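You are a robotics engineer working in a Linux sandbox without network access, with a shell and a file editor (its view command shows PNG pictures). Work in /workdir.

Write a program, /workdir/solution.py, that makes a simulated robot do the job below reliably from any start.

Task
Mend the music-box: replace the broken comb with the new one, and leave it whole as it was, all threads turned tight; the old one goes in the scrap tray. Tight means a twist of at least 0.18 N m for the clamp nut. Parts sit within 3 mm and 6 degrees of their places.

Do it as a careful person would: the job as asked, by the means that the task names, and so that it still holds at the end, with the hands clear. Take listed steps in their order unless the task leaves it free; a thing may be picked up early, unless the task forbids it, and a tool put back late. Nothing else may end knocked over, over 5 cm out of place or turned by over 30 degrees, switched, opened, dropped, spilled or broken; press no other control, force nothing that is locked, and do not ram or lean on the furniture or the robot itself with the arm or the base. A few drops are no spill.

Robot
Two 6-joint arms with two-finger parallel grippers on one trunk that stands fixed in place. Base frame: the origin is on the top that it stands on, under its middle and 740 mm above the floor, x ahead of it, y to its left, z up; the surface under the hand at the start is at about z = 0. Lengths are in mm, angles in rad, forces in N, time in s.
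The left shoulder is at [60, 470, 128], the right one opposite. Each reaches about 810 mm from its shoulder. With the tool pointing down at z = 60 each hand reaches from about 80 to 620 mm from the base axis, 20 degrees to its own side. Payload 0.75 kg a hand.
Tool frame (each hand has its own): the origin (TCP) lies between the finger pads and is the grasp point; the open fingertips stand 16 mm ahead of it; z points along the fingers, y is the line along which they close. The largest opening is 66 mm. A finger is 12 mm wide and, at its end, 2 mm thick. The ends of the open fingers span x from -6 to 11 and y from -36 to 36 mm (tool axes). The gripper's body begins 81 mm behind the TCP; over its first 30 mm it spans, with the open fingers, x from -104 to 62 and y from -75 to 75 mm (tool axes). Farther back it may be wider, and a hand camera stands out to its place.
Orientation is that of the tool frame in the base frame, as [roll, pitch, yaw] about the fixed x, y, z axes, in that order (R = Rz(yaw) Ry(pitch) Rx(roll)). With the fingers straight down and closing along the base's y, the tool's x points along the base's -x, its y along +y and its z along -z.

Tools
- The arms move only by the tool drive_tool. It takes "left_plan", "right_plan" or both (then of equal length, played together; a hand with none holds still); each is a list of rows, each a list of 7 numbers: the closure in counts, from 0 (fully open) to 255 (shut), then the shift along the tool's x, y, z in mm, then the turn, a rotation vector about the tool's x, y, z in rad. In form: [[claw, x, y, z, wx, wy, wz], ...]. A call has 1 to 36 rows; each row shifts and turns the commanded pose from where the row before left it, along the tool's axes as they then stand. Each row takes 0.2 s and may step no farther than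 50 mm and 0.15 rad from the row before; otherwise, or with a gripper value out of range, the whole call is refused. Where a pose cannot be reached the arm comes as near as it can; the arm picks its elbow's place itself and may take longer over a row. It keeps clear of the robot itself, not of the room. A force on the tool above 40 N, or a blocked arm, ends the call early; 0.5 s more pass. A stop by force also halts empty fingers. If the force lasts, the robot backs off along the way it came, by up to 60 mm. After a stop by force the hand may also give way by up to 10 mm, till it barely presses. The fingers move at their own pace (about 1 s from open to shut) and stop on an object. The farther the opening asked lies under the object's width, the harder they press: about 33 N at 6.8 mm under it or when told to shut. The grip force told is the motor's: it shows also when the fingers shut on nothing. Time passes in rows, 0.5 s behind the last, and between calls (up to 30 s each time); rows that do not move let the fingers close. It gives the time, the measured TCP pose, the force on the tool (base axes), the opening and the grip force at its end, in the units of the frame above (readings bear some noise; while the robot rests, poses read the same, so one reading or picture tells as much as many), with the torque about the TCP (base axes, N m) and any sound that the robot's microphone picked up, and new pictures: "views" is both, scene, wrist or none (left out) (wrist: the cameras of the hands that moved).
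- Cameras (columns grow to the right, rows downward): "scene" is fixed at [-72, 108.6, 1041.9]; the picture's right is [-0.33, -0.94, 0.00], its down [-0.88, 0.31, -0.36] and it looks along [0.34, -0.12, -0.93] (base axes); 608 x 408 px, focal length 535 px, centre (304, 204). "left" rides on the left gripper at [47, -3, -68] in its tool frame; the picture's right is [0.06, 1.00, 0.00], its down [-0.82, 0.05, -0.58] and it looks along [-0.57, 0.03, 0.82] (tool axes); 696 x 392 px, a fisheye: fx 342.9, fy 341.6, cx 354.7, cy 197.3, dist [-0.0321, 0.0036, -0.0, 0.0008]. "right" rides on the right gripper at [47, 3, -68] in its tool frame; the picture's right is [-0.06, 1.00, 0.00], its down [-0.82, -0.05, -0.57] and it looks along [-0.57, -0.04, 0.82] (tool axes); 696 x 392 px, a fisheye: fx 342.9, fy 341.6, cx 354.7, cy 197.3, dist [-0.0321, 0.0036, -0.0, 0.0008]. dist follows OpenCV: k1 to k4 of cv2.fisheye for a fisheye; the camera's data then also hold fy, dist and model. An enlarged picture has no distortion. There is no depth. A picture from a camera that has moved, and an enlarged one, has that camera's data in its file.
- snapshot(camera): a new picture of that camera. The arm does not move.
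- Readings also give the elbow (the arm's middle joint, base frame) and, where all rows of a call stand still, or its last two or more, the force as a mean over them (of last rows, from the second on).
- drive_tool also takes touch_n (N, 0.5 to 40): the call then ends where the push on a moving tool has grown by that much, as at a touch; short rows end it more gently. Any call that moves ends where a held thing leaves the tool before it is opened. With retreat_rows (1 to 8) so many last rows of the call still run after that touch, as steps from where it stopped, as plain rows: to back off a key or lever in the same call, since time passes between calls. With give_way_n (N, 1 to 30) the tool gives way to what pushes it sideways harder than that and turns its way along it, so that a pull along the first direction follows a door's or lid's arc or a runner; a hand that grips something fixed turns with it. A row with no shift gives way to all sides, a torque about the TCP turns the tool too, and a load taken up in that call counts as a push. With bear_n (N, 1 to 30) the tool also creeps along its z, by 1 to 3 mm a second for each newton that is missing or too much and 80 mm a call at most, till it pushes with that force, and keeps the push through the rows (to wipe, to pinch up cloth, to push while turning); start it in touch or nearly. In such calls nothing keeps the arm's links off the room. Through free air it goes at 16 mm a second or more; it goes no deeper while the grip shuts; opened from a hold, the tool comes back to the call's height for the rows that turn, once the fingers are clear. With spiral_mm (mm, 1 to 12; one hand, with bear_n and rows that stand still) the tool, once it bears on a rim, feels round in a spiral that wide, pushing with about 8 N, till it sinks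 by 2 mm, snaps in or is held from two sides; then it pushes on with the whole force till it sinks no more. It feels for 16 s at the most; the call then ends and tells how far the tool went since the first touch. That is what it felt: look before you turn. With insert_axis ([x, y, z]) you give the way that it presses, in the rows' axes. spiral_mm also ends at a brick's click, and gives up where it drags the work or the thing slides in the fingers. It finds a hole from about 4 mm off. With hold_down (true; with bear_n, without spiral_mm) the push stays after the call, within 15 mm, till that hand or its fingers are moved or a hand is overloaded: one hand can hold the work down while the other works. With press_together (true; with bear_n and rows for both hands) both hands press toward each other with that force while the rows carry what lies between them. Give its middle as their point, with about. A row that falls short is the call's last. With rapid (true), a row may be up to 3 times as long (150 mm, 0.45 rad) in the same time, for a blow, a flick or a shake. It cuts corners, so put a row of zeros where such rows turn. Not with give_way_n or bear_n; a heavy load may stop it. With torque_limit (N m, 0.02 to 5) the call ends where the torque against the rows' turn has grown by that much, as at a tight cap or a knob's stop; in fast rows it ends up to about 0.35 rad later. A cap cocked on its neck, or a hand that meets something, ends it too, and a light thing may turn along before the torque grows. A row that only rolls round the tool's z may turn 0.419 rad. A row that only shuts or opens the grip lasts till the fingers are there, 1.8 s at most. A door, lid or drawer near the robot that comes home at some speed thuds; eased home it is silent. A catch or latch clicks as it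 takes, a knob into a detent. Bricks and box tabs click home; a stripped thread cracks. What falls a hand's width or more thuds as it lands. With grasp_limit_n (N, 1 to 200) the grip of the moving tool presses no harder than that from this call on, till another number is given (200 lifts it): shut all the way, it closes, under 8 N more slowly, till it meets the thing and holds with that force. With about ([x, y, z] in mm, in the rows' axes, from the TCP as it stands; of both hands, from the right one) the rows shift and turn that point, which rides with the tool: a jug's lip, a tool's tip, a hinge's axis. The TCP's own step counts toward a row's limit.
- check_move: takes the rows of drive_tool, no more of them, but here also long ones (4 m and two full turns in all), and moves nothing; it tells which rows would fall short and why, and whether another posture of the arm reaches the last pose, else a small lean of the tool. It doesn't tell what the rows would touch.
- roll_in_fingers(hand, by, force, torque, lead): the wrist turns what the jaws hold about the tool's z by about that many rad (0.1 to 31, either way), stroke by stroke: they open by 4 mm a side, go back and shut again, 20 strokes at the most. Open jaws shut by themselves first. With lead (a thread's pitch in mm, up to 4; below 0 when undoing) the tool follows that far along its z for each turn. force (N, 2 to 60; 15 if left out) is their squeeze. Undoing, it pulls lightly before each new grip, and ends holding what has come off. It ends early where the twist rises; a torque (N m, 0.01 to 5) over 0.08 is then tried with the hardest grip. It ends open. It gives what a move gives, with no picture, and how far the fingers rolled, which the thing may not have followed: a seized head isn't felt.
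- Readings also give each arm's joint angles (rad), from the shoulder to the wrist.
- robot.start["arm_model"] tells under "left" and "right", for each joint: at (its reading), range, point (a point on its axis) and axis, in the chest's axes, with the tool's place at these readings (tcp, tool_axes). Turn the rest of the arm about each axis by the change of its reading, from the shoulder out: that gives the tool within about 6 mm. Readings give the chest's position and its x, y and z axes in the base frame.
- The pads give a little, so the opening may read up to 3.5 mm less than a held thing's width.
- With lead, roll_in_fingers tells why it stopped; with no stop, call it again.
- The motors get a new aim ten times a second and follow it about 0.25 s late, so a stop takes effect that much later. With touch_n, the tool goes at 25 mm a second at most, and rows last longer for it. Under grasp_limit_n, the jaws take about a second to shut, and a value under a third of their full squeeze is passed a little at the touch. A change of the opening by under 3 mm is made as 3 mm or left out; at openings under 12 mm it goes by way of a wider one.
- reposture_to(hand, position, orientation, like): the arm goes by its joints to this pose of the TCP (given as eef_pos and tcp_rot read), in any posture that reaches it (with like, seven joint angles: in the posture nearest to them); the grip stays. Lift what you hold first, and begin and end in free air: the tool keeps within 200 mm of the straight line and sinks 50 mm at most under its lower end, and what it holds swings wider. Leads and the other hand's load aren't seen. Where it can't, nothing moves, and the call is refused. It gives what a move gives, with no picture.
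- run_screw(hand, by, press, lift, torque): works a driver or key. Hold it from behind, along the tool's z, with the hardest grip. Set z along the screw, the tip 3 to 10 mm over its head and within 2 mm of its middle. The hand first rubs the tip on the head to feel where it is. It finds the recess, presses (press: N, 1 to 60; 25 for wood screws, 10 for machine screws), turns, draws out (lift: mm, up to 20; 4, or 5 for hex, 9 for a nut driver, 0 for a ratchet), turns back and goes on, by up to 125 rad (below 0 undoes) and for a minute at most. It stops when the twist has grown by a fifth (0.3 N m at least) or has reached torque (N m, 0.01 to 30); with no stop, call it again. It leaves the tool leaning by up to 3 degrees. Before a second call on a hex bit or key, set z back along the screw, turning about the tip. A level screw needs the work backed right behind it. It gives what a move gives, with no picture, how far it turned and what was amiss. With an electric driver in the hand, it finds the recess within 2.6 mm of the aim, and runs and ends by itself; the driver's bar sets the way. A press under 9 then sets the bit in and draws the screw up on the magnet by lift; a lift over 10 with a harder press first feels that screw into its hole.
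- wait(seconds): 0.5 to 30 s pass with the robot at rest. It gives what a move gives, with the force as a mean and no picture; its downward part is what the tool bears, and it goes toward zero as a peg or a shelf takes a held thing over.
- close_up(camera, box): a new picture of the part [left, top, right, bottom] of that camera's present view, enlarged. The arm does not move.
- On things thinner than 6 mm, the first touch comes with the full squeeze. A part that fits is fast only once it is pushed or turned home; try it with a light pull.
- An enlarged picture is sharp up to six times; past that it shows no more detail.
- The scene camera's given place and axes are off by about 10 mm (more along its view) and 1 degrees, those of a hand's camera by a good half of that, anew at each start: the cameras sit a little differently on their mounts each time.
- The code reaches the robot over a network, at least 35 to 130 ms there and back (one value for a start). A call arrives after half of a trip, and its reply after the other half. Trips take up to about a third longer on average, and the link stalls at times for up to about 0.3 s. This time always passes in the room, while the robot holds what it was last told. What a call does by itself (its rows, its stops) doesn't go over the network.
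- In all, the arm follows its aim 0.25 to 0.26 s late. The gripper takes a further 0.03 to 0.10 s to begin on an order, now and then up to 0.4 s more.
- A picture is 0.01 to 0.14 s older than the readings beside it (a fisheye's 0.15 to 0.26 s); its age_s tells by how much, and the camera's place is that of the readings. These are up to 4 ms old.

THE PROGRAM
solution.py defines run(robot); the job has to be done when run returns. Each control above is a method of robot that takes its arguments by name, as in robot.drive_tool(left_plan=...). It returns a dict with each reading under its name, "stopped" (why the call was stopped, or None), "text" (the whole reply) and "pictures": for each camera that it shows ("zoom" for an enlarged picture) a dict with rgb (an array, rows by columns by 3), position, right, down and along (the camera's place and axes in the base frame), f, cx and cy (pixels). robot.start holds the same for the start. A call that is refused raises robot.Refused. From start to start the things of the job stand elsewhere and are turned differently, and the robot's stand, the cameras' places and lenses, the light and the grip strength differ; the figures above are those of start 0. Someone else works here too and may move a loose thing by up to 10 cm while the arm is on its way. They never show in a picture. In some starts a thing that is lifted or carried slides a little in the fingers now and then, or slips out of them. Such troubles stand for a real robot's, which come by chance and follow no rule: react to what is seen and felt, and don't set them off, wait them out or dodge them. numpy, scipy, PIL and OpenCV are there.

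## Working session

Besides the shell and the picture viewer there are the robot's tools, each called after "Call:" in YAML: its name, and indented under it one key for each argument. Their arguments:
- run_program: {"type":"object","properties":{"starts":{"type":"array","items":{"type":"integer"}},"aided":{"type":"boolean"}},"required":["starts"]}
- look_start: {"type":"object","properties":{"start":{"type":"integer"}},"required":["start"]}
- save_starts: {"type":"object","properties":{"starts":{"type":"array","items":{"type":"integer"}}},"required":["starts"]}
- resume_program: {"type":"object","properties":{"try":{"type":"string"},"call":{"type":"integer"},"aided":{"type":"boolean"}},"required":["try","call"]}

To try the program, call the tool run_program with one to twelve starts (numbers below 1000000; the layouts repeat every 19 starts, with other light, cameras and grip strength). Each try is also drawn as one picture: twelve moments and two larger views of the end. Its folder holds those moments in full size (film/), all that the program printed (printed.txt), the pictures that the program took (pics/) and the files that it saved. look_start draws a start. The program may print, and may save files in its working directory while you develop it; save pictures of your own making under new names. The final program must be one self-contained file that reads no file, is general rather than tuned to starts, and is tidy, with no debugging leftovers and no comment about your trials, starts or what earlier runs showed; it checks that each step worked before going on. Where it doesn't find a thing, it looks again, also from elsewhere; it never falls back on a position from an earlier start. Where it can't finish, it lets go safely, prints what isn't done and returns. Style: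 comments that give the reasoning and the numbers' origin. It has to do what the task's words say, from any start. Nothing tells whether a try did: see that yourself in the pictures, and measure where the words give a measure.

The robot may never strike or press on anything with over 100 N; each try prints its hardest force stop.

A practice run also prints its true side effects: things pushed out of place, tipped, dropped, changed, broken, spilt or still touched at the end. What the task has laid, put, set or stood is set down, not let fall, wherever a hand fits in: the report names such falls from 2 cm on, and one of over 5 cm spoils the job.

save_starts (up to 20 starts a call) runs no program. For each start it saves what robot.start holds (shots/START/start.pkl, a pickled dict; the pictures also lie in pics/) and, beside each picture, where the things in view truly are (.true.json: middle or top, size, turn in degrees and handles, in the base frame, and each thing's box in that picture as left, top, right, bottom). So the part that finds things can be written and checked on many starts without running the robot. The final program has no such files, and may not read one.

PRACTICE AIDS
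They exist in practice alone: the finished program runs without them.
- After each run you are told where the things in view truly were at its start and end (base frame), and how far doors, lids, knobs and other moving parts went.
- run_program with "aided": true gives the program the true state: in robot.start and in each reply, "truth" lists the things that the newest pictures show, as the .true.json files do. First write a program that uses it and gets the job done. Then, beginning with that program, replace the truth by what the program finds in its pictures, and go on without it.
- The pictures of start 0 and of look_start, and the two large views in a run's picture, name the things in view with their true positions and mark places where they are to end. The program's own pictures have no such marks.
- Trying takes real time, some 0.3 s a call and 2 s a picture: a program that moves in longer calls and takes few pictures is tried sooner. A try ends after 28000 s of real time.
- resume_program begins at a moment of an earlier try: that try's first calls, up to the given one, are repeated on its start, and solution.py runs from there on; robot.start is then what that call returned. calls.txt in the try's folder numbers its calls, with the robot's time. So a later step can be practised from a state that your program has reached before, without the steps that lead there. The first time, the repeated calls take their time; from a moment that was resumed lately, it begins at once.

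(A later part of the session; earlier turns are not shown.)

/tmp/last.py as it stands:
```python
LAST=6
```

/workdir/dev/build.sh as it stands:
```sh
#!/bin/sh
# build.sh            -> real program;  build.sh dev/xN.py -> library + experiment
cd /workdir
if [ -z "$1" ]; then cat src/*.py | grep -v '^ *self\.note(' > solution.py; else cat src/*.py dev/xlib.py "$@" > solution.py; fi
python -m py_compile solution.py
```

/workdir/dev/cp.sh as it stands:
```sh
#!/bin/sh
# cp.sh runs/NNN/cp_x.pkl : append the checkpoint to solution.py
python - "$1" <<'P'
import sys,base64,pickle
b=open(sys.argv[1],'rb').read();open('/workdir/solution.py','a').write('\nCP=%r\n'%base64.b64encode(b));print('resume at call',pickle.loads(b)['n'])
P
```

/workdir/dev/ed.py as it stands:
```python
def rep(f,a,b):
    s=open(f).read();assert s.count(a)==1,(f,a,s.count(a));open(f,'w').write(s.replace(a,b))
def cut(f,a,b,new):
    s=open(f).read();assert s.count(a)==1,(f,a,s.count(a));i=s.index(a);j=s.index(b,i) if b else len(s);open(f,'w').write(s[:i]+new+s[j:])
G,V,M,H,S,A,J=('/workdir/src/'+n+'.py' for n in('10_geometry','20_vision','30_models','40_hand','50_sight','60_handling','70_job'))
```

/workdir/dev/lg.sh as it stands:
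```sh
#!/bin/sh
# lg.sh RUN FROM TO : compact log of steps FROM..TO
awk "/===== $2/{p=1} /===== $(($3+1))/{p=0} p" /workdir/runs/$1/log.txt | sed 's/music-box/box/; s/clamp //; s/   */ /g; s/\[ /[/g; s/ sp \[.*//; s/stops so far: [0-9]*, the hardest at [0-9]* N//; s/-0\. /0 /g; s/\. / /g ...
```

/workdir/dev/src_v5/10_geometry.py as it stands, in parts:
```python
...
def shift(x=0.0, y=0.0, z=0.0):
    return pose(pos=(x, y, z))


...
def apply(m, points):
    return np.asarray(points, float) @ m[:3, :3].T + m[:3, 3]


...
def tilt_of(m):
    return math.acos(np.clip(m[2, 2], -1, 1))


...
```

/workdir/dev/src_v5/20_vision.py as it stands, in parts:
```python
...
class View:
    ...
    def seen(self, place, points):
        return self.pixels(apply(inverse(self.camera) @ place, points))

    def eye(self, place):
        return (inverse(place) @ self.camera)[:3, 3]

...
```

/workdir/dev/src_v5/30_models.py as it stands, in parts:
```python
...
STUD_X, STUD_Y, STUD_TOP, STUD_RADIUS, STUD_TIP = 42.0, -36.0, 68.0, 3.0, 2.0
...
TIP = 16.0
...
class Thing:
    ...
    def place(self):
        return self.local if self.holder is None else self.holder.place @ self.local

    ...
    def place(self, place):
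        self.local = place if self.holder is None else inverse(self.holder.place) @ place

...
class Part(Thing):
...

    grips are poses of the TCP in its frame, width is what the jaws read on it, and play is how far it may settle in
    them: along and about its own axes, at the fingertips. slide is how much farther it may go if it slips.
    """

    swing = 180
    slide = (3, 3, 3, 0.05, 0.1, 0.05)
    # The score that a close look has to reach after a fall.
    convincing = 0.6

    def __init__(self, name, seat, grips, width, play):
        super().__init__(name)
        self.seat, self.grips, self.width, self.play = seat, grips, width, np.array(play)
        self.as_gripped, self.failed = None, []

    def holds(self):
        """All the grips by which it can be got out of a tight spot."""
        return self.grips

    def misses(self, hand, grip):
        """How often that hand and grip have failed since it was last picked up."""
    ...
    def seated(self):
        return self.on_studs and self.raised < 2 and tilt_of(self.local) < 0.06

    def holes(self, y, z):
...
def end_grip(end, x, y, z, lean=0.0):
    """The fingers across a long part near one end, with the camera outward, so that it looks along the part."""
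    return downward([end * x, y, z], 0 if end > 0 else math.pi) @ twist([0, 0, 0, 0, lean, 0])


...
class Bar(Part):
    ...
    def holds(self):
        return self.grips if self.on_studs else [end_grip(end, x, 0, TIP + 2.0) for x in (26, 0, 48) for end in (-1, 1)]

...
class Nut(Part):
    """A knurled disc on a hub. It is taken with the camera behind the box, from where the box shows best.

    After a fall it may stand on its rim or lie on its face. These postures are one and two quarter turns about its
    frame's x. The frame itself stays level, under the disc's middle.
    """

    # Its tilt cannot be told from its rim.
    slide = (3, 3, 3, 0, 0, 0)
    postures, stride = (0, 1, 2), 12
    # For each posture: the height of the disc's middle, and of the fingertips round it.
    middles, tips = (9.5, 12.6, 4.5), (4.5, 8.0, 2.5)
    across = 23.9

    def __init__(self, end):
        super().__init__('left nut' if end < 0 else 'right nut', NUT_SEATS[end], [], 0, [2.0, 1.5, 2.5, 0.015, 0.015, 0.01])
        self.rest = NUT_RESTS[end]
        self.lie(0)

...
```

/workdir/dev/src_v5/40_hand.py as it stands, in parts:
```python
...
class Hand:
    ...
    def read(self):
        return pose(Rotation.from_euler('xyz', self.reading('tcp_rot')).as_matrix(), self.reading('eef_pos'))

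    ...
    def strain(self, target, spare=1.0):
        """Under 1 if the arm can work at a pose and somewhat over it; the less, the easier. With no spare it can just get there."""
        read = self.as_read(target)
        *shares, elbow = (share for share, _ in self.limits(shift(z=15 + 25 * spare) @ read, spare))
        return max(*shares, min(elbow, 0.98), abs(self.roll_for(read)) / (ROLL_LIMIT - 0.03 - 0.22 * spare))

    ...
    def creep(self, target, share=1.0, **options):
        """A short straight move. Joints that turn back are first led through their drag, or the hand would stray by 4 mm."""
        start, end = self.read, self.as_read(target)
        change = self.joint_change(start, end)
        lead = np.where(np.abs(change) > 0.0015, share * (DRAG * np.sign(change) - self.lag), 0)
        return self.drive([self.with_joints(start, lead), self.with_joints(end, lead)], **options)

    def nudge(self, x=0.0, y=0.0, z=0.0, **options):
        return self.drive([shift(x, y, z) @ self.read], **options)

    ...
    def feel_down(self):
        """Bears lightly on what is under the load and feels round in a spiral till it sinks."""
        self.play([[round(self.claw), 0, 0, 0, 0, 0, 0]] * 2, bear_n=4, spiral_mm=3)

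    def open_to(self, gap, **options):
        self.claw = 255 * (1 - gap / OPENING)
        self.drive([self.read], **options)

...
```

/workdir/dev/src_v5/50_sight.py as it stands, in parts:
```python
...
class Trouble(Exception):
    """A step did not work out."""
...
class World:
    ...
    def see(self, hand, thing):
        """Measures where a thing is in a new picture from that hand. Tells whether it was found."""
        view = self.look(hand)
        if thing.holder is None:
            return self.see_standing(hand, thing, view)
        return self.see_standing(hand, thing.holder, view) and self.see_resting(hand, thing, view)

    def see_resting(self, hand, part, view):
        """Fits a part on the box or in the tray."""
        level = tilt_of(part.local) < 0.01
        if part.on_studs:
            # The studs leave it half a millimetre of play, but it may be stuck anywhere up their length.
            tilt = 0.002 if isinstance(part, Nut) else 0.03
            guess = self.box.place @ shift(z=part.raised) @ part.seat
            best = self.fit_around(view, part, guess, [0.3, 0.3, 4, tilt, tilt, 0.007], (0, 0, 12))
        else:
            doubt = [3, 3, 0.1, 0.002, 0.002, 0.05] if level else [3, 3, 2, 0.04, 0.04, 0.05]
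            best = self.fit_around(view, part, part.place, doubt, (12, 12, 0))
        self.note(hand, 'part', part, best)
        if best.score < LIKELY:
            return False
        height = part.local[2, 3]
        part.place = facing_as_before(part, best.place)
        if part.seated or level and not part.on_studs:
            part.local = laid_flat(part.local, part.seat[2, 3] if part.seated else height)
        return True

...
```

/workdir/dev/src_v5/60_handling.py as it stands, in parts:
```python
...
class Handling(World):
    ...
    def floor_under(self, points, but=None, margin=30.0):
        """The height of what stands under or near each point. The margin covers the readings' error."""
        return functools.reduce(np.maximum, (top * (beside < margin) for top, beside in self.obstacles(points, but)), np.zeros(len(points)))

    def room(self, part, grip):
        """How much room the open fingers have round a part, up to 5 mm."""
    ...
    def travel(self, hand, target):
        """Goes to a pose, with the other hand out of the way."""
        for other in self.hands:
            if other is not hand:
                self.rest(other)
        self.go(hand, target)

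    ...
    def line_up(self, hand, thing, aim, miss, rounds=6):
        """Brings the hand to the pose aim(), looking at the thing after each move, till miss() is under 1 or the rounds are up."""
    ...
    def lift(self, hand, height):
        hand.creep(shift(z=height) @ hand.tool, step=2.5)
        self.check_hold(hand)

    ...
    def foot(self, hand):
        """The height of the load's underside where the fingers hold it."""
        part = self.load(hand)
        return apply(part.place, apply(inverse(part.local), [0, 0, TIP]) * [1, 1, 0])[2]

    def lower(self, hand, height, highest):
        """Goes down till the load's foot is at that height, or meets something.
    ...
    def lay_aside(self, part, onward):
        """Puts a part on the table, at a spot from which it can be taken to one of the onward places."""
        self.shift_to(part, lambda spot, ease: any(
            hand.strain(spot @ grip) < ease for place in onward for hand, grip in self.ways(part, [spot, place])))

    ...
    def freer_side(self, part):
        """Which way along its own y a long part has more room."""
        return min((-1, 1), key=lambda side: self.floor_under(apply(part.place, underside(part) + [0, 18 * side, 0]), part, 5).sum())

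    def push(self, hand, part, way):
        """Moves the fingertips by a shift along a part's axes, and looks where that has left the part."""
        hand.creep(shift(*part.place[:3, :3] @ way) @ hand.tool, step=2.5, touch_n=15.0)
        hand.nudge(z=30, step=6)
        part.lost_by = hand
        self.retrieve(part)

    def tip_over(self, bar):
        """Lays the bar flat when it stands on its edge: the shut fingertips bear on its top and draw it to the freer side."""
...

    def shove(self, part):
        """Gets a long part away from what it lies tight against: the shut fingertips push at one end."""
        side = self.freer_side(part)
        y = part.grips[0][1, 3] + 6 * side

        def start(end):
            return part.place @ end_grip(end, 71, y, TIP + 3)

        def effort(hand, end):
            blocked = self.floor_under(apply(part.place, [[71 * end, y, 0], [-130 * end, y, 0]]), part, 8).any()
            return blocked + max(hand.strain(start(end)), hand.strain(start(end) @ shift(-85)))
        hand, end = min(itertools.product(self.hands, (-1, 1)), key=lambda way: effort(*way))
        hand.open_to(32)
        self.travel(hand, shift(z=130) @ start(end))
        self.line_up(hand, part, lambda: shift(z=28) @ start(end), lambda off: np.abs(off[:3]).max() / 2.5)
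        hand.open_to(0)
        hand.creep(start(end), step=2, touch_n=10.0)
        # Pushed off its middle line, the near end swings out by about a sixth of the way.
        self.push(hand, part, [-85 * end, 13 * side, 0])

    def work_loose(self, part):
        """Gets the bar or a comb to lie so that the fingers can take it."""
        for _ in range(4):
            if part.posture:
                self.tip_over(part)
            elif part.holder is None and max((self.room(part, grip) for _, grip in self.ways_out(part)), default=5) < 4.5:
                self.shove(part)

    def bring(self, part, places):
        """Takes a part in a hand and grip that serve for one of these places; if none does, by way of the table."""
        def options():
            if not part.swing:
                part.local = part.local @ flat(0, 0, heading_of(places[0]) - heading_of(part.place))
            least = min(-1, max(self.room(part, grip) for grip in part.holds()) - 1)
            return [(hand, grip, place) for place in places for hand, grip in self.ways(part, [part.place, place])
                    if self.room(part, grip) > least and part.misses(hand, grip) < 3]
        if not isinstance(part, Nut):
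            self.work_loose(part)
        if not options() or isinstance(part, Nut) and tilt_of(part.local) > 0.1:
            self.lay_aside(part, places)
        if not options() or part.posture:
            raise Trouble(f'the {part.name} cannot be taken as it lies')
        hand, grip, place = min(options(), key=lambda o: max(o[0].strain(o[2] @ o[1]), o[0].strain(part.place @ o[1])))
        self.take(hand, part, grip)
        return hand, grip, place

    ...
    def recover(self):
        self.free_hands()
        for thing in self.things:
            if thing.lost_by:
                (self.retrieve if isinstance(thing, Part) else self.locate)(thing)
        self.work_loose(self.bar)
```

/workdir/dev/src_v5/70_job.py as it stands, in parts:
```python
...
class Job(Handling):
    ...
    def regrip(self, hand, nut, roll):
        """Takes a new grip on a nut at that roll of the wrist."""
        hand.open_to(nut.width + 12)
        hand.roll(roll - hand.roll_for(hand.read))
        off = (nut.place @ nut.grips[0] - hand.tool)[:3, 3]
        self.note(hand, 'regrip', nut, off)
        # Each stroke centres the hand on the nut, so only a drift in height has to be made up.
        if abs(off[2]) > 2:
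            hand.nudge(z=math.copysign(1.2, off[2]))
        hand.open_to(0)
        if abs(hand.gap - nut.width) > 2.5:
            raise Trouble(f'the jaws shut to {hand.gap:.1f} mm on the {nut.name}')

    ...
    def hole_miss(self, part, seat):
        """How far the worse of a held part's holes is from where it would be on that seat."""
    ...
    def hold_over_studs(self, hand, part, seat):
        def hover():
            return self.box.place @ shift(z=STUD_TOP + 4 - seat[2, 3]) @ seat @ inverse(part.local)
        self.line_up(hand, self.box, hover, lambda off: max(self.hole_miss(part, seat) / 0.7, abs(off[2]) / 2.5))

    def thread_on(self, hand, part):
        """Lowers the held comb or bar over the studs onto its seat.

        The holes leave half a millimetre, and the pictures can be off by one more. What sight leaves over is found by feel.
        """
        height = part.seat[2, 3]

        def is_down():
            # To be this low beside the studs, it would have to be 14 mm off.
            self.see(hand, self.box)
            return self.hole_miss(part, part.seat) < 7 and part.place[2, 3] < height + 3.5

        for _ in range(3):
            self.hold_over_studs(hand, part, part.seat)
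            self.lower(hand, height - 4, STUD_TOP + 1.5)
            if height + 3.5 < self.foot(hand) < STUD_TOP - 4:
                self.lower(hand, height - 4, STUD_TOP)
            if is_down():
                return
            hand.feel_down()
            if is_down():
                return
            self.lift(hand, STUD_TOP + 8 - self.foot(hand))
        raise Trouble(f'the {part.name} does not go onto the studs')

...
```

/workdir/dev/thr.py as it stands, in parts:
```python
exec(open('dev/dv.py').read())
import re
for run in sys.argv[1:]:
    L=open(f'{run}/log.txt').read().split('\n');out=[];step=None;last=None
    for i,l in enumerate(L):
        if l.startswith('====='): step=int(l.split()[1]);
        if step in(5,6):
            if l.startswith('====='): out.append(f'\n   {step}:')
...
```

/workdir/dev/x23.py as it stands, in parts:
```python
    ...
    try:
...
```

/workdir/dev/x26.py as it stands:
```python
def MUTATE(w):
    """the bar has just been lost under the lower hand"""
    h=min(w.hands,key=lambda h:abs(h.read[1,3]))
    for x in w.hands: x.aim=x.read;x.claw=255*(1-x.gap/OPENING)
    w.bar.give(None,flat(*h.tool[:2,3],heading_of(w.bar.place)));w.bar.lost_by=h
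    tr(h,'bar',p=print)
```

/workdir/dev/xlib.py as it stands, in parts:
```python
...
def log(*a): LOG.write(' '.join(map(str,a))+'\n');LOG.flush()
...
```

```bash
cd /workdir && python - <<'E'
exec(open('dev/ed.py').read())
rep(M,"""        return self.on_studs and self.raised < 2 and tilt_of(self.local) < 0.06
""","""        \"\"\"Whether it is right down at both studs, as far as that can be seen.\"\"\"
        return self.on_studs and self.raised + STUD_X * abs(self.local[2, 0]) < self.seen_within and abs(self.local[2, 1]) < 0.08
""")
rep(M,"""    convincing = 0.6

""","""    convincing = 0.6
    # How far the pictures may be wrong about its height over the box.
    seen_within = 4.5

""")
rep(M,"""    postures, stride = (0, 1, 2), 12
""","""    postures, stride, seen_within = (0, 1, 2), 12, 2.0
""")
rep(S,"""        if part.on_studs:
            # The studs leave""","""        if part.on_studs and tilt_of(part.local) < 0.1:
            # The studs leave""")
rep(J,"""            # To be this low beside the studs, it would have to be 14 mm off.
            self.see(hand, self.box)
            return self.hole_miss(part, part.seat) < 7 and part.place[2, 3] < height + 3.5
""","""            # To be this low beside the studs, it would have to be 14 mm off. With the load in the way, the box's
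            # height can be seen 6 mm wrong.
            self.see(hand, self.box)
            return self.hole_miss(part, part.seat) < 7 and part.place[2, 3] < height + 8
""")
E
for r in "52 8" "72 1" "72 8"; do set -- $r; echo "== $r"; sh dev/lg.sh 055_start$1 $2 $2 | grep -B16 "come off" | cut -c1-140; done
```

```text
== 52 8
 stroke left nut [-4.6 4.3 24 ] F [-1.4 -5.5 1.6] T [-0.14 0.17 -0.01] z 83.9
 regrip left nut [1.85 1.65 1.42] F [-1.8 -2.7 1.4] T [-0.19 0.09 -0.02] z 83.4
 stroke left nut [-4.59 3.57 23.7 ] F [-1.5 -6.2 0.3] T [-0.32 0.31 -0.03] z 82.8
 regrip left nut [1.45 1.15 1.88] F [-1.9 -4 0.7] T [-0.02 0.08 -0.04] z 82.2
 stroke left nut [-4.59 2.84 23.7 ] F [-0.8 -0.2 2.2] T [-0.41 0.27 -0.07] z 81.0
 regrip left nut [2.05 1.55 2.75] F [-0.4 -2.7 -0.3] T [0.02 0.02 -0.05] z 80.6
 stroke left nut [-4.58 2.11 24.3 ] F [-0.9 -3.2 -0.8] T [-0.29 0.14 0.04] z 80.2
 regrip left nut [0.25 1.55 2.02] F [-0.2 0.2 1.1] T [-0.19 0.05 0 ] z 80.6
 stroke left nut [-4.58 1.38 23.4 ] F [-2.2 -9 -0.1] T [-0.14 0.15 -0.02] z 79.8
 regrip left nut [0.25 2.15 2.09] F [-0.9 -3.2 -0.7] T [0.1 0.03 -0.04] z 79.8
 stroke left nut [-4.6 0.65 23.7 ] F [-0.7 1 0.4] T [-0.44 0.04 0.07] z 79.2
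 regrip left nut [1.65 2.05 1.36] F [1.2 2.7 -0.6] T [-0.26 0.02 0.02] z 79.8
 stroke left nut [-4.59 -0.08 24 ] F [-1.8 -7.5 0.2] T [-0.07 0.03 0.15] z 78.8
 regrip left nut [0.65 2.25 1.23] F [-0.9 3 0.5] T [-0.3 -0.02 0.02] z 79.2
 [522 drive_tool] stopped in row 8 (right hand): the torque grew by the amount asked; CP is now the measured one
 stroke left nut [-0.95 -0.24 17.1 ] F [0.3 -1 6 ] T [-0.44 0.17 -0.23] z 80.4
!!!! Trouble: the fingers have come off the left nut.
== 72 1
 #10 t=66 see r box 0.73 n=388 d [0 0.1 -0.1 0 0 0 ] tcp [-40.1 -34.4 92.6]
 #10 t=66 part r left nut 0.91 n=118 [0.1 -0.1 0.1 0 0 0 ]
 #11 t=70 see r box 0.76 n=400 d [-0.2 0.1 -0.1 -0.1 0 -0.1] tcp [-41.9 -36.9 96.5]
 #11 t=70 part r left nut 0.91 n=118 [0.1 0 0 0 0 0 ]
 down left nut [2.03 2.01 -0.97 -0.45 0.19 0.03] F [1.2 1.3 4.8] T [-0.21 0.17 -0.01] z 81.5
 regrip left nut [-1.01 -2.65 -0.87] F [0.5 3.2 -2.3] T [0.29 -0.04 -0.05] z 81.4
 stroke left nut [4.6 0.73 23.7 ] F [-2 -3.8 -0.8] T [-0.31 -0.12 -0.02] z 82.2
 regrip left nut [-1.41 -3.55 -4.04] F [-1 -2.8 -0.7] T [-0.12 -0.06 0.06] z 85.3
 stroke left nut [4.59 1.46 21.9 ] F [-3.3 -8.3 -3.2] T [0.21 -0.28 -0.01] z 85.6
 regrip left nut [-1.41 -3.95 -4.1 ] F [2.2 3.7 1.8] T [-0.29 -0.01 0.03] z 86.1
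 stroke left nut [4.59 2.19 23.4 ] F [-3.5 -10.8 -4.3] T [0.35 -0.1 -0.03] z 86.2
 regrip left nut [-2.01 -3.65 -5.07] F [1.5 2.8 1.7] T [-0.2 0.22 -0.02] z 87.8
 stroke left nut [4.61 2.93 21.9 ] F [-1 -3.3 -4.5] T [-0.19 -0.07 0 ] z 87.2
 regrip left nut [-1.91 -3.45 -5.14] F [0 -2 1.7] T [-0.21 0.02 0.03] z 88.6
 [71 drive_tool] stopped in row 6 (right hand): the held thing left the tool; CP is now the measured one
 stroke left nut [2.19 3.27 0 ] F [-1.6 -5.6 -2.1] T [0.2 -0.17 0.01] z 88.1
!!!! Trouble: the fingers have come off the left nut.
== 72 8
 stroke left nut [-4.58 4.39 23.7 ] F [0.5 3.9 3.6] T [-0.37 0.1 0.1 ] z 83.4
 regrip left nut [1.69 0.48 1.2 ] F [-2.4 -6 -2.4] T [0.18 -0.16 0.04] z 83.7
 stroke left nut [-4.59 3.66 24.3 ] F [-2.6 -4.3 -0.6] T [-0.2 0.06 0.05] z 82.7
 regrip left nut [1.99 0.68 1.17] F [-1.8 -7 -2.1] T [0.13 -0.15 0.01] z 83.0
 stroke left nut [-4.59 2.92 23.4 ] F [1.3 2.1 2.4] T [-0.22 0.38 -0.01] z 82.4
 regrip left nut [2.19 0.58 1.14] F [-1.9 -4.5 -1.5] T [0.18 -0.2 0.03] z 82.3
 stroke left nut [-4.59 2.19 23.7 ] F [-2.9 -8.6 0.1] T [-0.26 0.01 0.01] z 81.7
 regrip left nut [1.39 -0.12 0.41] F [0.8 0.8 0.8] T [0.03 0.11 -0.05] z 82.3
 stroke left nut [-4.59 1.46 24.3 ] F [-1.1 -3.7 4 ] T [-0.49 0.15 0.1 ] z 81.1
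 regrip left nut [1.99 -1.02 1.08] F [1 2.9 2.2] T [-0.18 0.19 -0.04] z 80.9
 stroke left nut [-4.59 0.73 23.4 ] F [0.8 1.4 0.8] T [-0.42 0.1 0.09] z 79.9
 regrip left nut [2.39 -0.32 1.35] F [2.3 5 1.4] T [-0.15 0.14 -0.01] z 79.9
 stroke left nut [-4.6 0 24 ] F [-3.2 -8.1 0.8] T [0.13 0.06 0.03] z 79.1
 regrip left nut [1.69 -0.92 0.61] F [0.8 1.2 -0.7] T [-0.02 -0.06 0.02] z 79.9
 [962 drive_tool] stopped in row 10 (right hand): the torque grew by the amount asked; CP is now the measured one
 stroke left nut [-1.18 -0.19 0 ] F [3.7 2.4 5.5] T [-0.28 0.12 0.06] z 80.2
!!!! Trouble: the fingers have come off the left nut.
```

```bash
cd /workdir && python - <<'E'
exec(open('dev/ed.py').read())
rep(J,"hand.nudge(z=math.copysign(1.2, off[2]))","hand.nudge(z=0.55 * off[2])")
E
sh dev/lg.sh 055_start72 5 5 | grep -B14 -A3 "out of the" | cut -c1-140; echo; sh dev/lg.sh 055_start48 5 5 | sed -n '/nestle/,$p' | grep -v "see r box" | cut -c1-150 | head -90
```

```text
===== 5 fit the new comb
 #75 t=684 see r new comb 0.89 n=118 d [-0.5 4.3 4.8 -0.7 0.6 0.6] tcp [62.4 -17.5 153.5]
 #76 t=687 see r new comb 0.11 n=20 d [0.1 12.6 -2.1 1 0 -0.5] tcp [71.3 -9.7 64.9]
 #77 t=690 see r new comb 0.90 n=111 d [14.4 88.2 -0.6 0.7 -0.1 0.3] tcp [39.5 88.1 194 ]
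 #78 t=706 see r new comb 0.82 n=103 d [-2.5 1.8 -0.4 0.4 -0.1 1.3] tcp [65.5 -21.2 68.2]
!!!! Trouble: the new comb is out of the right hand's reach.
 #79 t=723 see l bar 0.91 n=120 d [3.1 4.1 -1.9 0.4 0.3 -4 ] tcp [-70.1 -2.3 148 ]
 #80 t=726 see l bar 0.91 n=120 d [-0.7 -1.2 -1.4 0.1 -0.3 -1 ] tcp [-72.3 -7 76.2]
 #81 t=730 see l bar 0.91 n=120 d [-0.4 -0.5 -0.4 -0.1 -0.2 -0.3] tcp [-71.9 -6.2 46.9]

 nestle new comb [4.55 1.31 -2.61 -0.07 0.03 0.18] F [0.7 1.2 4.7] T [-0.17 0.15 -0.03] z 19.8
 #53 t=459 see r new comb 0.85 n=92 d [-0.3 -0.1 -0.1 0.1 0 0.1] tcp [-62.8 -20.5 18.8]
 nestle new comb [0.13 0.48 -1.8 -0.53 0.59 0.33] F [4.8 7.7 -1.9] T [-0.25 0.06 0.06] z 18.8
 #54 t=462 see r new comb 0.66 n=70 d [-0.5 -0.4 -0.4 0.2 -0.2 0 ] tcp [-62.6 -21.5 16.2]
 nestle new comb [-0.16 -0.49 0.75 -0.09 -0.26 -0.58] F [-4.5 -4.1 0.9] T [0.24 -0.13 -0.02] z 16.2
 #55 t=465 held r new comb 0.80 n=77 [0.2 0.2 -0.1 -0.1 0.2 -0.4] gap 24.3
 #56 t=468 held r new comb 0.80 n=80 [0.3 0.2 0 0 -0.1 -0.3] gap 24.3
 [307 drive_tool] stopped in row 28 (right hand): TOUCH; CP now lies on the row's line, as far along as the tool got
 set down new comb [2.44] F [-1.1 -1.1 -2.8] T [0.33 -0.1 0 ] z 19.4
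 #57 t=481 see r new comb 0.83 n=103 d [-0.2 -0.1 0.3 0.1 0.3 0.1] tcp [-65.2 -21.2 53.6]
 #58 t=490 see r new comb 0.78 n=105 d [-2.6 -2.2 2.3 -0.1 0.1 -0.1] tcp [57.8 -21.5 153.9]
 #59 t=493 see r new comb 0.77 n=96 d [-0.3 0.3 0.1 0.1 -0.3 -0.4] tcp [69.4 -19.5 66.1]
 #60 t=497 see r new comb 0.59 n=70 d [0 0.4 -0.8 -0.2 0 0.2] tcp [69.7 -19.4 31.3]
 #61 t=502 see r new comb 0.67 n=78 d [0 0.1 -0.2 0.1 0 -0.1] tcp [69.1 -21.5 30.5]
 #62 t=505 see r new comb 0.61 n=59 d [-0.3 0.1 -0.2 0 -0.1 0.1] tcp [68.7 -20.6 19.7]
 nestle new comb [6.08 -0.37 -2.49 0.1 0.31 0 ] F [2 0.3 5.4] T [-0.07 0.2 -0.11] z 19.7
 #63 t=508 see r new comb 0.55 n=55 d [0.3 0.1 -0.3 0 0.1 0 ] tcp [62.5 -21.1 16.3]
 nestle new comb [-0.2 0.12 0.68 0.09 -0.03 0.55] F [0.4 -2.5 9.6] T [-0.23 0.02 0.02] z 16.3
 #64 t=511 held r new comb 0.58 n=56 [0.1 0 0.7 0.2 -0.2 0.7] gap 24.3
 #65 t=515 held r new comb 0.74 n=73 [0 0.1 0.8 0.8 -0.3 0.8] gap 24.3
 #66 t=520 held r new comb 0.82 n=83 [-0.1 -0.1 0.9 0.4 -0.5 0.8] gap 24.3
 #67 t=524 held r new comb 0.80 n=80 [-0.1 0 0.9 0.7 -0.5 0.8] gap 24.3
 holes new comb [-0.5 0.9 59.92 -0.5 0.69 59.78] F [-4.6 -12.8 -5.3] T [0.02 -0.11 0.02] z 117.8
 #68 t=528 held r new comb 0.78 n=80 [-0.1 0 0.8 0.7 -0.6 0.8] gap 24.3
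 holes new comb [-4.08 -2.26 33.52 -4.08 -1.6 33.09] F [0.1 -0.1 1.8] T [-0.36 0.09 0.04] z 91.2
 #69 t=532 held r new comb 0.80 n=86 [0 -0.2 0.8 -0.1 -0.9 0.7] gap 24.3
 holes new comb [1.13 -0.04 24.91 1.12 -0.63 25.91] F [1.7 5.1 -1 ] T [-0.23 0.07 0.06] z 84.4
 #70 t=536 held r new comb 0.84 n=88 [-1.2 0.1 2.7 0.4 -4.5 0.6] gap 24.3
 holes new comb [1.84 -0.17 23.91 1.66 -0.01 29.43] F [-0.9 -1.2 -2.6] T [-0.09 -0.06 0.05] z 86.9
 #71 t=540 held r new comb 0.76 n=81 [-1.1 0.3 2.7 0.7 -4.9 0.5] gap 24.3
 holes new comb [0.34 0.82 30.04 0.32 0.24 32.07] F [-0.7 1 1 ] T [-0.38 0.08 0.08] z 88.8
 [357 drive_tool] stopped in row 11 (right hand): TOUCH; CP now lies on the row's line, as far along as the tool got
 [358 drive_tool] stopped in row 6 (right hand): TOUCH; CP now lies on the row's line, as far along as the tool got
 [359 drive_tool] stopped in row 3 (right hand): TOUCH; CP now lies on the row's line, as far along as the tool got
 #72 t=547 held r new comb 0.77 n=83 [-1 0.2 2.6 0.8 -4.5 0.5] gap 24.3
 holes new comb [-1.56 1.02 27.5 -1.56 0.42 27.81] F [2.4 5.5 -0.2] T [0.14 -0.13 -0.02] z 84.3
 [362 drive_tool] the right tool went since the first touch: [2.1, -9.8, -0.5]
 #73 t=560 held r new comb 0.82 n=86 [-1.1 0.2 2.5 0.5 -3.9 0.5] gap 24.3
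 holes new comb [6.58 5.69 28.95 6.56 5.51 27.57] F [3.2 9.9 6.5] T [-0.1 0.25 -0.02] z 83.7
 #74 t=563 held r new comb 0.78 n=82 [-1.1 0.1 2.7 0 -4.2 0.5] gap 24.3
 holes new comb [11.77 5.97 27.3 11.76 5.89 28.6 ] F [-1.5 -3.4 -7.5] T [0.13 0.06 -0.05] z 85.2
 #75 t=567 held r new comb 0.81 n=86 [-1.1 0.3 2.7 0.9 -4.2 0.7] gap 24.3
 holes new comb [-3.9 3.3 44.66 -3.93 2.73 42.45] F [0.4 2.7 1.6] T [-0.4 0.1 0.05] z 98.2
 #76 t=571 held r new comb 0.78 n=83 [-1.2 0.3 2.8 0.9 -4.3 0.5] gap 24.3
 holes new comb [-0.81 -0.32 30.41 -0.81 0.11 30.32] F [0.6 0.3 1.3] T [-0.35 0.17 -0.03] z 86.5
 #77 t=575 held r new comb 0.75 n=79 [-1.2 0.2 2.7 0.9 -4.4 0.4] gap 24.3
 holes new comb [1.06 -0.92 27.2 1.06 -1.13 27.66] F [3 5.4 4.5] T [-0.09 -0.07 0.06] z 84.0
 #78 t=580 held r new comb 0.74 n=79 [-1.1 0.2 2.7 0.8 -5 0.4] gap 24.3
 holes new comb [0.4 1.26 27.53 0.39 1.22 28.63] F [3.3 7.7 1.5] T [-0.14 0.02 0.04] z 85.2
 #79 t=584 held r new comb 0.81 n=86 [-1.2 0.2 2.9 0.2 -6 0.3] gap 24.3
 holes new comb [2.05 0.4 24.91 2.01 0.38 27.52] F [2.3 5.4 1.6] T [-0.29 0.05 0.05] z 84.2
 #80 t=588 held r new comb 0.80 n=85 [-1.2 0.3 2.9 0.9 -6 0.3] gap 24.3
 holes new comb [-0.63 -0.51 29.3 -0.63 -0.49 29.95] F [1.6 4.8 0.3] T [-0.36 0.07 0.07] z 86.1
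 [386 drive_tool] stopped in row 8 (right hand): TOUCH; CP now lies on the row's line, as far along as the tool got
 [387 drive_tool] stopped in row 4 (right hand): TOUCH; CP now lies on the row's line, as far along as the tool got
 [388 drive_tool] stopped in row 3 (right hand): TOUCH; CP now lies on the row's line, as far along as the tool got
 #81 t=594 held r new comb 0.78 n=83 [-1.1 0.3 2.9 0.8 -6.1 0.3] gap 24.3
 holes new comb [-1.54 -0.43 27.97 -1.54 -0.49 28.16] F [1.5 1.7 -0.5] T [-0.11 0.02 0.05] z 84.3
 [391 drive_tool] the right tool went since the first touch: [2.9, -10.0, -0.5]
 #82 t=607 held r new comb 0.85 n=90 [-1.1 0.3 2.8 0.8 -5.8 0.4] gap 24.3
 holes new comb [6.01 5.95 29.21 6 5.7 27.74] F [3.7 11.3 5.1] T [-0.12 0.27 -0.02] z 83.5
 #83 t=611 held r new comb 0.74 n=79 [-1.1 0.3 2.8 0.8 -5.9 0.3] gap 24.3
 holes new comb [10.79 6.92 26.99 10.79 6.58 27.72] F [1.2 4.8 -6.5] T [0.11 0.08 -0.04] z 84.0
 #84 t=615 held r new comb 0.85 n=90 [-1 0.3 2.8 0.5 -6 0.4] gap 24.3
 holes new comb [-2.93 3.13 45.34 -2.95 2.6 43.24] F [0.9 0.4 0.7] T [-0.33 0.18 -0.01] z 98.9
 #85 t=619 held r new comb 0.76 n=81 [-1.1 0.3 2.8 0.8 -6.1 0.4] gap 24.3
 holes new comb [1.51 -0.42 30.45 1.51 0.17 30.3 ] F [0.9 0.8 0.8] T [-0.37 0.08 0.04] z 86.4
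 #86 t=623 held r new comb 0.81 n=86 [-1.1 0.3 2.9 0.7 -6.2 0.4] gap 24.3
 holes new comb [-0.56 -0.8 30.68 -0.56 -0.33 30.94] F [-0.3 0.6 1.3] T [-0.41 0.06 0.06] z 87.1
 #87 t=627 held r new comb 0.82 n=87 [-1.1 0.3 2.9 0.9 -6.3 0.3] gap 24.3
 holes new comb [-0.15 1.2 28.95 -0.15 0.9 29.52] F [-1.2 -3.2 -1.4] T [-0.01 0.06 0.01] z 85.7
 #88 t=631 held r new comb 0.78 n=83 [-1 0.3 2.8 0.8 -6.3 0.2] gap 24.3
 holes new comb [-0.66 -0.09 28.01 -0.66 -0.2 27.9 ] F [3.5 7.5 5.4] T [-0.33 0.03 0.05] z 84.0
 [412 drive_tool] stopped in row 6 (right hand): TOUCH; CP now lies on the row's line, as far along as the tool got
 [413 drive_tool] stopped in row 5 (right hand): TOUCH; CP now lies on the row's line, as far along as the tool got
 [414 drive_tool] stopped in row 3 (right hand): TOUCH; CP now lies on the row's line, as far along as the tool got
 #89 t=637 held r new comb 0.84 n=89 [-1 0.3 2.8 1 -6.4 0.3] gap 24.3
 holes new comb [-1.51 -0.35 28.47 -1.51 -0.31 28.12] F [2.2 7.2 0 ] T [-0.09 0.04 0.04] z 84.2
 [417 drive_tool] the right tool went since the first touch: [-2.9, -3.0, -15.0] | stopped in row 2 (right hand): it sank and bears again, or is held 
 #90 t=649 held r new comb 0.73 n=78 [-1 0.3 2.8 0.3 -6.1 0.3] gap 24.3
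 holes new comb [2.42 -0.79 11.54 2.41 -1.38 12.48] F [-1.6 -2.6 -3 ] T [0.05 0 0.01] z 68.9
!!!! Trouble: the new comb does not go onto the studs.
 [422 drive_tool] stopped in row 29 (right hand): TOUCH; CP now lies on the row's line, as far along as the tool got
 set down new comb [2.27] F [0 0.2 -1.6] T [-0.16 -0.21 -0.03] z 16.4
 #91 t=669 see r new comb 0.51 n=65 d [3.3 1.2 3.1 -1.5 0.6 0.2] tcp [72.8 -23.3 50 ]
 #92 t=674 see r new comb 0.79 n=106 d [-0.3 -0.6 1 1 -0.6 -0.4] tcp [64 -21.5 152 ]
 #93 t=676 see r new comb 0.68 n=87 d [0.6 1 -1.4 0.1 0.3 0.5] tcp [63.9 -17.3 66.8]
 #94 t=680 see r new comb 0.54 n=65 d [-0.3 0.2 -0.3 0 0.1 -0.3] tcp [68.5 -20.3 30.2]
 #95 t=684 see r new comb 0.51 n=51 d [0.1 0.1 0.1 -0.1 0 0 ] tcp [68.8 -19.4 18.7]
 nestle new comb [6.13 -1.61 -1.5 0.06 0.12 0.25] F [1.2 0.9 4.5] T [-0.08 0.23 -0.07] z 18.7
```

```bash
cd /workdir && cat > dev/hov.py <<'E'
import re,glob,sys,numpy as np,collections
R=collections.defaultdict(list);N=collections.defaultdict(list)
for f in sorted(glob.glob('runs/039*/log.txt')+glob.glob('runs/04[57]*/log.txt')+glob.glob('runs/055*/log.txt')+[a+'/log.txt' for a in sys.argv[1:]]):
    L=open(f).read().split('\n');seq=[]
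    def flush():
        if seq:
            kind=seq[0][0];z=[s[1] for s in seq if s[1]<20]
            for k,v in enumerate(z): R[kind,min(k,3)].append(v)
            N[kind].append(len(z))
        seq.clear()
    for l in L:
        m=re.match(r'  holes (.*?) \[(.*?)\]',l)
        if m:
            v=np.array(m.group(2).split(),float);n=m.group(1).split()[-1];top={'comb':26,'bar':16,'nut':8}[n]
            seq.append((n,v[2::3].min()-top))
        elif 'drive_tool' in l or '=====' in l or 'touch' in l:
            if seq and seq[0][1]>6: flush()
            seq.clear()
np.set_printoptions(precision=1,suppress=True)
for k in sorted(R): print(k,len(R[k]),np.percentile(R[k],[0,10,50,90,100]))
print({k:np.mean(v).round(1) for k,v in N.items()})
E
python dev/hov.py; python dev/thr.py runs/055* | tail -25 | cut -c1-170
```

```text
('bar', 0) 21 [-6.9  3.9  6.6  8.8  9.7]
('bar', 1) 21 [-1.3 -0.1  3.5  4.9  5.6]
('bar', 2) 17 [1.3 2.2 3.4 6.8 7.9]
('bar', 3) 18 [-0.2  0.9  3.7  5.5  6.3]
('comb', 0) 25 [ 4.9  6.3  8.  13.1 19.1]
('comb', 1) 25 [-3.9  0.2  3.9  7.1 10.3]
('comb', 2) 15 [-4.5 -3.3  3.7  7.7  8.6]
('comb', 3) 16 [-0.4  0.7  3.6  5.5  6.3]
('nut', 0) 54 [-1.6  6.   8.5 13.  15.8]
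('nut', 1) 54 [-0.3  0.9  4.3  9.5 13.9]
('nut', 2) 38 [-0.2  2.1  3.7  7.6  9.4]
('nut', 3) 33 [ 0.1  1.8  4.8  7.2 10.4]
{'comb': np.float64(3.2), 'bar': np.float64(3.7), 'nut': np.float64(3.3)}
   5: (-0.6,0.6|0.4 z28,29) T (0.2,0.3|0.4 z26,26) S[the right tool went since the first touch: [-1.5, ] (0.0,-0.8|-0.9 z0,1) 
   6: (-3.4,2.3|2.8 z24,23) (-0.8,-0.6|-0.6 z21,21) (-0.2,0.5|0.3 z19,20) T (0.6,-0.3|0.1 z0,-1)
055_start44 
   5: (0.4,-0.7|-0.6 z30,30) T T T (0.1,-0.0|-0.1 z30,30) S[the right tool went since the first touch: [-1.3, ] (-1.1,-0.3|-0.4 z4,5) (-0.1,-0.8|-0.6 z31,31) T (-0.8,-0.9
055_start45 
   5: (-0.7,-0.3|-0.3 z32,32) T (0.8,-0.1|-0.2 z1,-0) 
   6: (1.7,2.8|2.6 z21,20) (0.6,0.1|-0.7 z20,19) (0.8,-0.0|0.4 z18,18) (0.5,-0.3|-0.2 z18,18) T (1.4,0.0|0.3 z-3,-1)
055_start47 
   5: (0.3,-0.0|0.3 z28,27) T T (0.3,-1.3|-1.7 z4,4) 
   6: (0.6,4.5|3.5 z21,22) (-1.4,-1.0|-0.6 z20,19) (0.3,-0.1|-0.2 z20,20) T (-1.1,0.6|0.2 z-1,-1)
055_start48 
   5: T (1.1,-0.0|-0.6 z25,26) (1.8,-0.2|-0.0 z24,29) (0.3,0.8|0.2 z30,32) T T T (-1.6,1.0|0.4 z28,28) (2.0,0.4|0.4 z25,28) (-0.6,-0.5|-0.5 z29,30) T T T (-1.5,-0.4|-0.5 
   6: (1.1,1.2|0.9 z21,22) (-0.3,0.0|0.1 z18,19) T T (-0.8,-0.6|-0.4 z13,14) S[the left tool went since the first touch: [-0.6, 1] (1.0,-1.1|-0.2 z-4,-2)
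055_start50 
   5: (0.0,-0.0|-0.1 z30,30) T (0.5,0.4|-0.3 z1,0) 
   6: (1.3,3.9|3.6 z22,22) (-0.3,0.1|0.3 z16,17) (0.3,-0.5|-1.0 z24,23) (-0.8,1.4|1.5 z19,19) (-0.8,0.1|0.6 z17,17) T (-0.8,-0.1|0.6 z17,17) S[the left tool went since th
055_start52 
   5: (0.0,-0.4|-0.8 z29,28) T (-0.3,-0.7|-1.5 z1,0) 
   6: (-0.9,5.1|4.3 z24,24) (0.6,-0.3|0.2 z21,21) T (-0.1,0.4|-0.1 z1,1)
055_start60 
   5: (0.1,-0.1|-0.2 z31,31) T (-1.4,0.3|0.2 z27,27) S[the right tool went since the first touch: [-1.1, ] (0.8,0.4|-1.1 z16,17) (-0.2,0.5|0.6 z30,30) T (-0.8,0.9|1.1 z27
   6: (-2.7,1.7|1.8 z25,24) (0.9,0.9|0.9 z20,20) (0.9,0.1|0.0 z19,19) (0.1,-0.1|-0.4 z20,21) T (-0.2,0.5|-0.0 z15,14) (0.7,0.3|-0.2 z-1,-2)
055_start72 
   5: Trouble: the new comb is out of the right han (0.1,-0.5|-0.7 z31,31) T (-0.2,0.5|0.6 z25,24) S[the right tool went since the first touch: [-1.1, ] (0.2,-0.3|0.0 z2,
   6: Trouble: the clamp bar has slipped out of the Trouble: the clamp bar has slipped out of the (-0.9,-0.4|0.4 z22,22) (-2.3,-1.2|-0.8 z22,22) (-0.1,0.7|0.9 z19,19) T (
```

```bash
cd /workdir && python - <<'E'
exec(open('dev/ed.py').read())
rep(J,"STUD_TOP + 4 - seat[2, 3]","STUD_TOP + 5 - seat[2, 3]")
cut(J,"        def is_down():","        raise Trouble(f'the {part.name} does not go onto the studs')",'''        def gets_down():
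            if height + 3.5 < self.foot(hand) < STUD_TOP - 4:
                # It is on the studs, and only rubs.
                self.lower(hand, height - 4, STUD_TOP)
                self.lower(hand, height - 4, height + 8)
            # To be this low beside the studs, it would have to be 14 mm off. With the load in the way, the box's
            # height can be seen 6 mm wrong.
            self.see(hand, self.box)
            return self.hole_miss(part, part.seat) < 7 and part.place[2, 3] < height + 8

        for _ in range(3):
            self.hold_over_studs(hand, part, part.seat)
            self.lower(hand, height - 4, STUD_TOP + 1.5)
            if gets_down():
                return
            hand.feel_down()
            if gets_down():
                return
            self.lift(hand, STUD_TOP + 8 - self.foot(hand))
''')
rep(J,"""                self.lower(hand, height - 4, STUD_TOP)
                self.lower(hand, height - 4, height + 8)
""","""                self.lower(hand, height - 4, height + 8)
""")
E
sed -n '/def thread_on/,/def mount/p' src/70_job.py; sh dev/lg.sh 055_start72 5 5 | grep -vE "see . box|held|nestle|holes" | cut -c1-120 | sed -n 6,60p
```

```text
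    def thread_on(self, hand, part):
        """Lowers the held comb or bar over the studs onto its seat.

        The holes leave half a millimetre, and the pictures can be off by one more. What sight leaves over is found by feel.
        """
        height = part.seat[2, 3]

        def gets_down():
            if height + 3.5 < self.foot(hand) < STUD_TOP - 4:
                # It is on the studs, and only rubs.
                self.lower(hand, height - 4, height + 8)
            # To be this low beside the studs, it would have to be 14 mm off. With the load in the way, the box's
            # height can be seen 6 mm wrong.
            self.see(hand, self.box)
            return self.hole_miss(part, part.seat) < 7 and part.place[2, 3] < height + 8

        for _ in range(3):
            self.hold_over_studs(hand, part, part.seat)
            self.lower(hand, height - 4, STUD_TOP + 1.5)
            if gets_down():
                return
            hand.feel_down()
            if gets_down():
                return
            self.lift(hand, STUD_TOP + 8 - self.foot(hand))
        raise Trouble(f'the {part.name} does not go onto the studs')

    def mount(self, part):
!!!! Trouble: the new comb is out of the right hand's reach.
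 #79 t=723 see l bar 0.91 n=120 d [3.1 4.1 -1.9 0.4 0.3 -4 ] tcp [-70.1 -2.3 148 ]
 #80 t=726 see l bar 0.91 n=120 d [-0.7 -1.2 -1.4 0.1 -0.3 -1 ] tcp [-72.3 -7 76.2]
 #81 t=730 see l bar 0.91 n=120 d [-0.4 -0.5 -0.4 -0.1 -0.2 -0.3] tcp [-71.9 -6.2 46.9]
 #82 fallen l bar | 0.90 p0 [152 -10 -3.] h-133 t2 | 0.90 p0 [152 -9 -3.] h47 t2 | 0.90 p0 [153 -9 -1.] h47 t4
 #83 fallen l bar | 0.86 p0 [151 -5 -1.] h48 t1 | 0.86 p0 [151 -5 -1.] h-132 t1 | 0.82 p0 [152 -5 0.] h48 t6
 #84 t=772 see r bar 0.84 n=112 d [-6.2 2 -1.5 0.3 0.3 4.3] tcp [64.1 -4 144.9]
 #85 t=775 see r bar 0.89 n=118 d [0.1 -0.4 1.7 0 -0.9 0.6] tcp [70.5 -6.1 79 ]
 #86 t=779 see r bar 0.87 n=115 d [0 -0.1 -0.7 0 0 0.2] tcp [73.1 -2.9 46.1]
 #87 t=783 see r bar 0.89 n=118 d [0.3 0.2 0.1 0 -0.1 0.1] tcp [69.3 -6.1 43.4]
 #88 t=788 see r bar 0.90 n=119 d [-0.1 -0.1 0 0 0.1 -0.1] tcp [72.1 -5.9 48 ]
 #89 fallen r bar | 0.78 p0 [199 46 -1.] h40 t3 | 0.78 p0 [199 46 -1.] h-140 t3 | 0.77 p0 [197 42 6.] h41 t8
 #90 fallen r bar | 0.88 p0 [195 44 5.] h40 t3 | 0.88 p0 [195 44 5.] h40 t3 | 0.88 p0 [195 44 5.] h-140 t3
 #91 t=831 see l bar 0.91 n=120 d [9.2 2.3 3.4 0.3 0.8 -3.8] tcp [-66.7 1.8 153.8]
 #92 t=834 see l bar 0.91 n=120 d [-1.3 -1.6 -0.8 0.1 -0.3 -1 ] tcp [-70.4 -8.8 77.4]
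 #93 t=838 see l bar 0.87 n=114 d [-0.4 -0.5 -0.7 0 -0.4 -0.2] tcp [-70.7 -7.5 44.1]
 #94 t=842 see l bar 0.91 n=120 d [-0.1 0.1 0.1 0 0 -0.1] tcp [-71.6 -6.8 47.4]
 #95 fallen l bar | 0.89 p0 [151 -8 -2.] h-132 t2 | 0.89 p0 [151 -8 -2.] h48 t2 | 0.89 p0 [151 -7 -2.] h-132 t2
 #96 fallen l bar | 0.88 p0 [150 -4 -1.] h48 t5 | 0.87 p0 [150 -4 -1.] h-132 t4 | 0.86 p0 [151 -4 1.] h48 t7
 #97 t=883 see r bar 0.89 n=118 d [-7.9 5.2 -6.5 0.5 2.1 4.2] tcp [65.6 -0.3 137.8]
 #98 t=886 see r bar 0.88 n=116 d [0.7 -1.1 1.2 0.3 -0.4 0.6] tcp [71.3 -6.2 76 ]
 #99 t=890 see r bar 0.88 n=117 d [0.5 -0.6 1.3 0 -0.6 0.1] tcp [71.4 -8.1 50.1]
 #100 t=895 see r bar 0.90 n=119 d [0.3 0.4 -0.4 0.1 0.1 0.1] tcp [70.3 -6.1 47.1]
 #101 fallen r bar | 0.83 p0 [195 45 1.] h-141 t2 | 0.82 p0 [195 45 1.] h39 t2 | 0.75 p0 [192 39 12.] h-141 t11
 #102 fallen r bar | 0.89 p0 [193 44 6.] h-142 t3 | 0.89 p0 [193 44 6.] h38 t3 | 0.88 p0 [193 44 6.] h-142 t2
 #103 t=929 see r new comb 0.91 n=119 d [-0.2 1.2 -4.5 -2 -0.1 -0.9] tcp [-60.1 -20.4 143.2]
 #104 t=932 see r new comb 0.88 n=108 d [-0.7 0.8 -0.4 0.4 -0.2 0.6] tcp [-67.9 -21.3 65.5]
 #105 t=936 see r new comb 0.86 n=101 d [0.3 0.8 -0.4 0.3 -0.2 0.5] tcp [-66.9 -19.6 28.3]
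 #106 t=940 see r new comb 0.85 n=97 d [0 -0.2 0.1 -0.1 0 0 ] tcp [-67.8 -21.1 31 ]
 #107 t=943 see r new comb 0.79 n=80 d [0.2 0.3 0 0.1 0 0.2] tcp [-67.4 -21.6 19.7]
 #108 t=946 see r new comb 0.82 n=79 d [-1.7 -0.1 -0.3 0 -0.1 0.5] tcp [-62.4 -21.8 16.6]
 [568 drive_tool] stopped in row 13 (right hand): TOUCH; CP now lies on the row's line, as far along as the tool got
 [595 drive_tool] stopped in row 32 (right hand): TOUCH; CP now lies on the row's line, as far along as the tool got
 #129 t=1057 part r new comb 0.77 n=69 [0.1 0.6 1.1 -0.1 0.7 -0.8]
```

```bash
cd /workdir && python - <<'E'
exec(open('dev/ed.py').read())
cut(A,"    def shove(self, part):","    def bring(self, part, places):",'''    def has_room(self, part, moved):
        """Whether a hand could freely take a part, once that has been moved this way."""
        return any(hand.strain(part.place @ moved @ grip, 0.5) < 1 and self.room(part, moved @ grip) > 4
                   for hand in self.hands for grip in part.holds())

    def shove(self, part):
        """Slides a long part out from beside what it lies tight against, by the shortest way: the shut fingertips push at one end."""
        side = self.freer_side(part)
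        y = part.grips[0][1, 3] + 3 * side
        for way, end, hand in itertools.product(range(30, 181, 30), (-1, 1), self.hands):
            start, moved = end_grip(end, 71, y, TIP + 3), shift(-end * way)
            lane = apply(part.place, [[end * x, y, 0] for x in range(71, -60 - way, -10)])
            if (np.hypot(*lane[:, :2].T).min() > 70 and not self.floor_under(lane, part, 8).any() and self.has_room(part, moved)
                    and max(hand.strain(part.place @ tool, 0.5) for tool in (start, moved @ start)) < 1):
                break
        else:
            return
        hand.open_to(32)
        self.travel(hand, shift(z=130) @ part.place @ start)
        self.line_up(hand, part, lambda: shift(z=28) @ part.place @ start, lambda off: np.abs(off[:3]).max() / 2.5)
        hand.open_to(0)
        hand.creep(part.place @ start, step=2, touch_n=10.0)
        # The first 15 mm go in coming up to the end, which then swings out a little.
        self.push(hand, part, [-end * (way + 15), 0.06 * way * side, 0])

''')
rep(A,"""        self.work_loose(self.bar)
""","""        if self.bar.posture:
            self.tip_over(self.bar)
""")
rep(A,"""        if not isinstance(part, Nut):
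            self.work_loose(part)
        if not options() or isinstance(part, Nut) and tilt_of(part.local) > 0.1:
            self.lay_aside(part, places)
        if not options() or part.posture:
""","""        if part.posture:
            raise Trouble(f'the {part.name} does not lie flat')
        for _ in range(3):
            if part.holder is None and not isinstance(part, Nut) and not self.has_room(part, np.eye(4)):
                self.shove(part)
        if not options() or isinstance(part, Nut) and tilt_of(part.local) > 0.1:
            self.lay_aside(part, places)
        if not options() or part.posture:
""")
E
sh dev/build.sh dev/x23.py dev/x26.py /tmp/last.py; sh dev/cp.sh runs/048_start11/cp_6.pkl
```

```text
resume at call 428
```

Call:
resume_program:
  try: "048_start11"
  call: 475
  aided: true

```text
start 11: the program ran to its end; ended at 2219 s after 1026 calls; force stops 5, the hardest at 48 N; side effects: none; picture: runs/056_start11/film.png
truly, at the start (base frame, mm): musical box middle [293.0, 14.0, 40.0], turned -46.0 degrees; new comb middle [232.0, -317.0, 5.0], turned 130.0 degrees; clamp bar middle [267.0, -11.0, 56.0], turned -46.0 degrees; clamp nut middle [238.0, 19.0, 67.0], turned -46.0 degrees; clamp nut middle [296.0, -42.0, 67.0], turned -46.0 degrees; broken comb middle [283.0, 3.0, 47.0], turned -46.0 degrees; scrap tray inside top [243.0, 359.0, 4.0], turned -117.0 degrees; leaflet middle [573.0, 35.0, 133.0], turned -88.0 degrees; scrap tray middle [243.0, 359.0, 13.0], turned -117.0 degrees
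truly, at the end (base frame, mm): musical box middle [293.0, 14.0, 40.0], turned -46.0 degrees; new comb middle [283.0, 3.0, 47.0], turned -47.0 degrees; clamp bar middle [275.0, -105.0, 4.0], turned -42.0 degrees; clamp nut middle [201.0, 59.0, 33.0], turned 131.0 degrees; clamp nut middle [326.0, -70.0, 33.0], turned -49.0 degrees; broken comb middle [244.0, 365.0, 9.0], turned 63.0 degrees; scrap tray inside top [243.0, 359.0, 4.0], turned -117.0 degrees; scrap tray middle [243.0, 359.0, 13.0], turned -117.0 degrees
[6@428]    truth [('clamp bar', [275.0, -90.0, 11.0], -46.0, 90)]
[6@450] Trouble: the clamp bar does not lie flat.
[6@463] Trouble: the clamp bar does not lie flat.
[6@569] Trouble: the jaws shut to 0.0 mm on the clamp bar.
[6@671] Trouble: the jaws shut to 0.0 mm on the clamp bar.
[6@779] Trouble: the jaws shut to 0.0 mm on the clamp bar.
[6@874] Trouble: the jaws shut to 0.0 mm on the clamp bar.
[6@969] Trouble: the jaws shut to 0.0 mm on the clamp bar.
[6@1066] Trouble: the jaws shut to 0.0 mm on the clamp bar.
[6@1157] Trouble: the jaws shut to 0.0 mm on the clamp bar.
[6@1254] Trouble: the jaws shut to 0.0 mm on the clamp bar.
[6@1357] Trouble: the jaws shut to 0.0 mm on the clamp bar.
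[6@1451] Trouble: the jaws shut to 0.0 mm on the clamp bar.
[6@1451] GAVE UP
```

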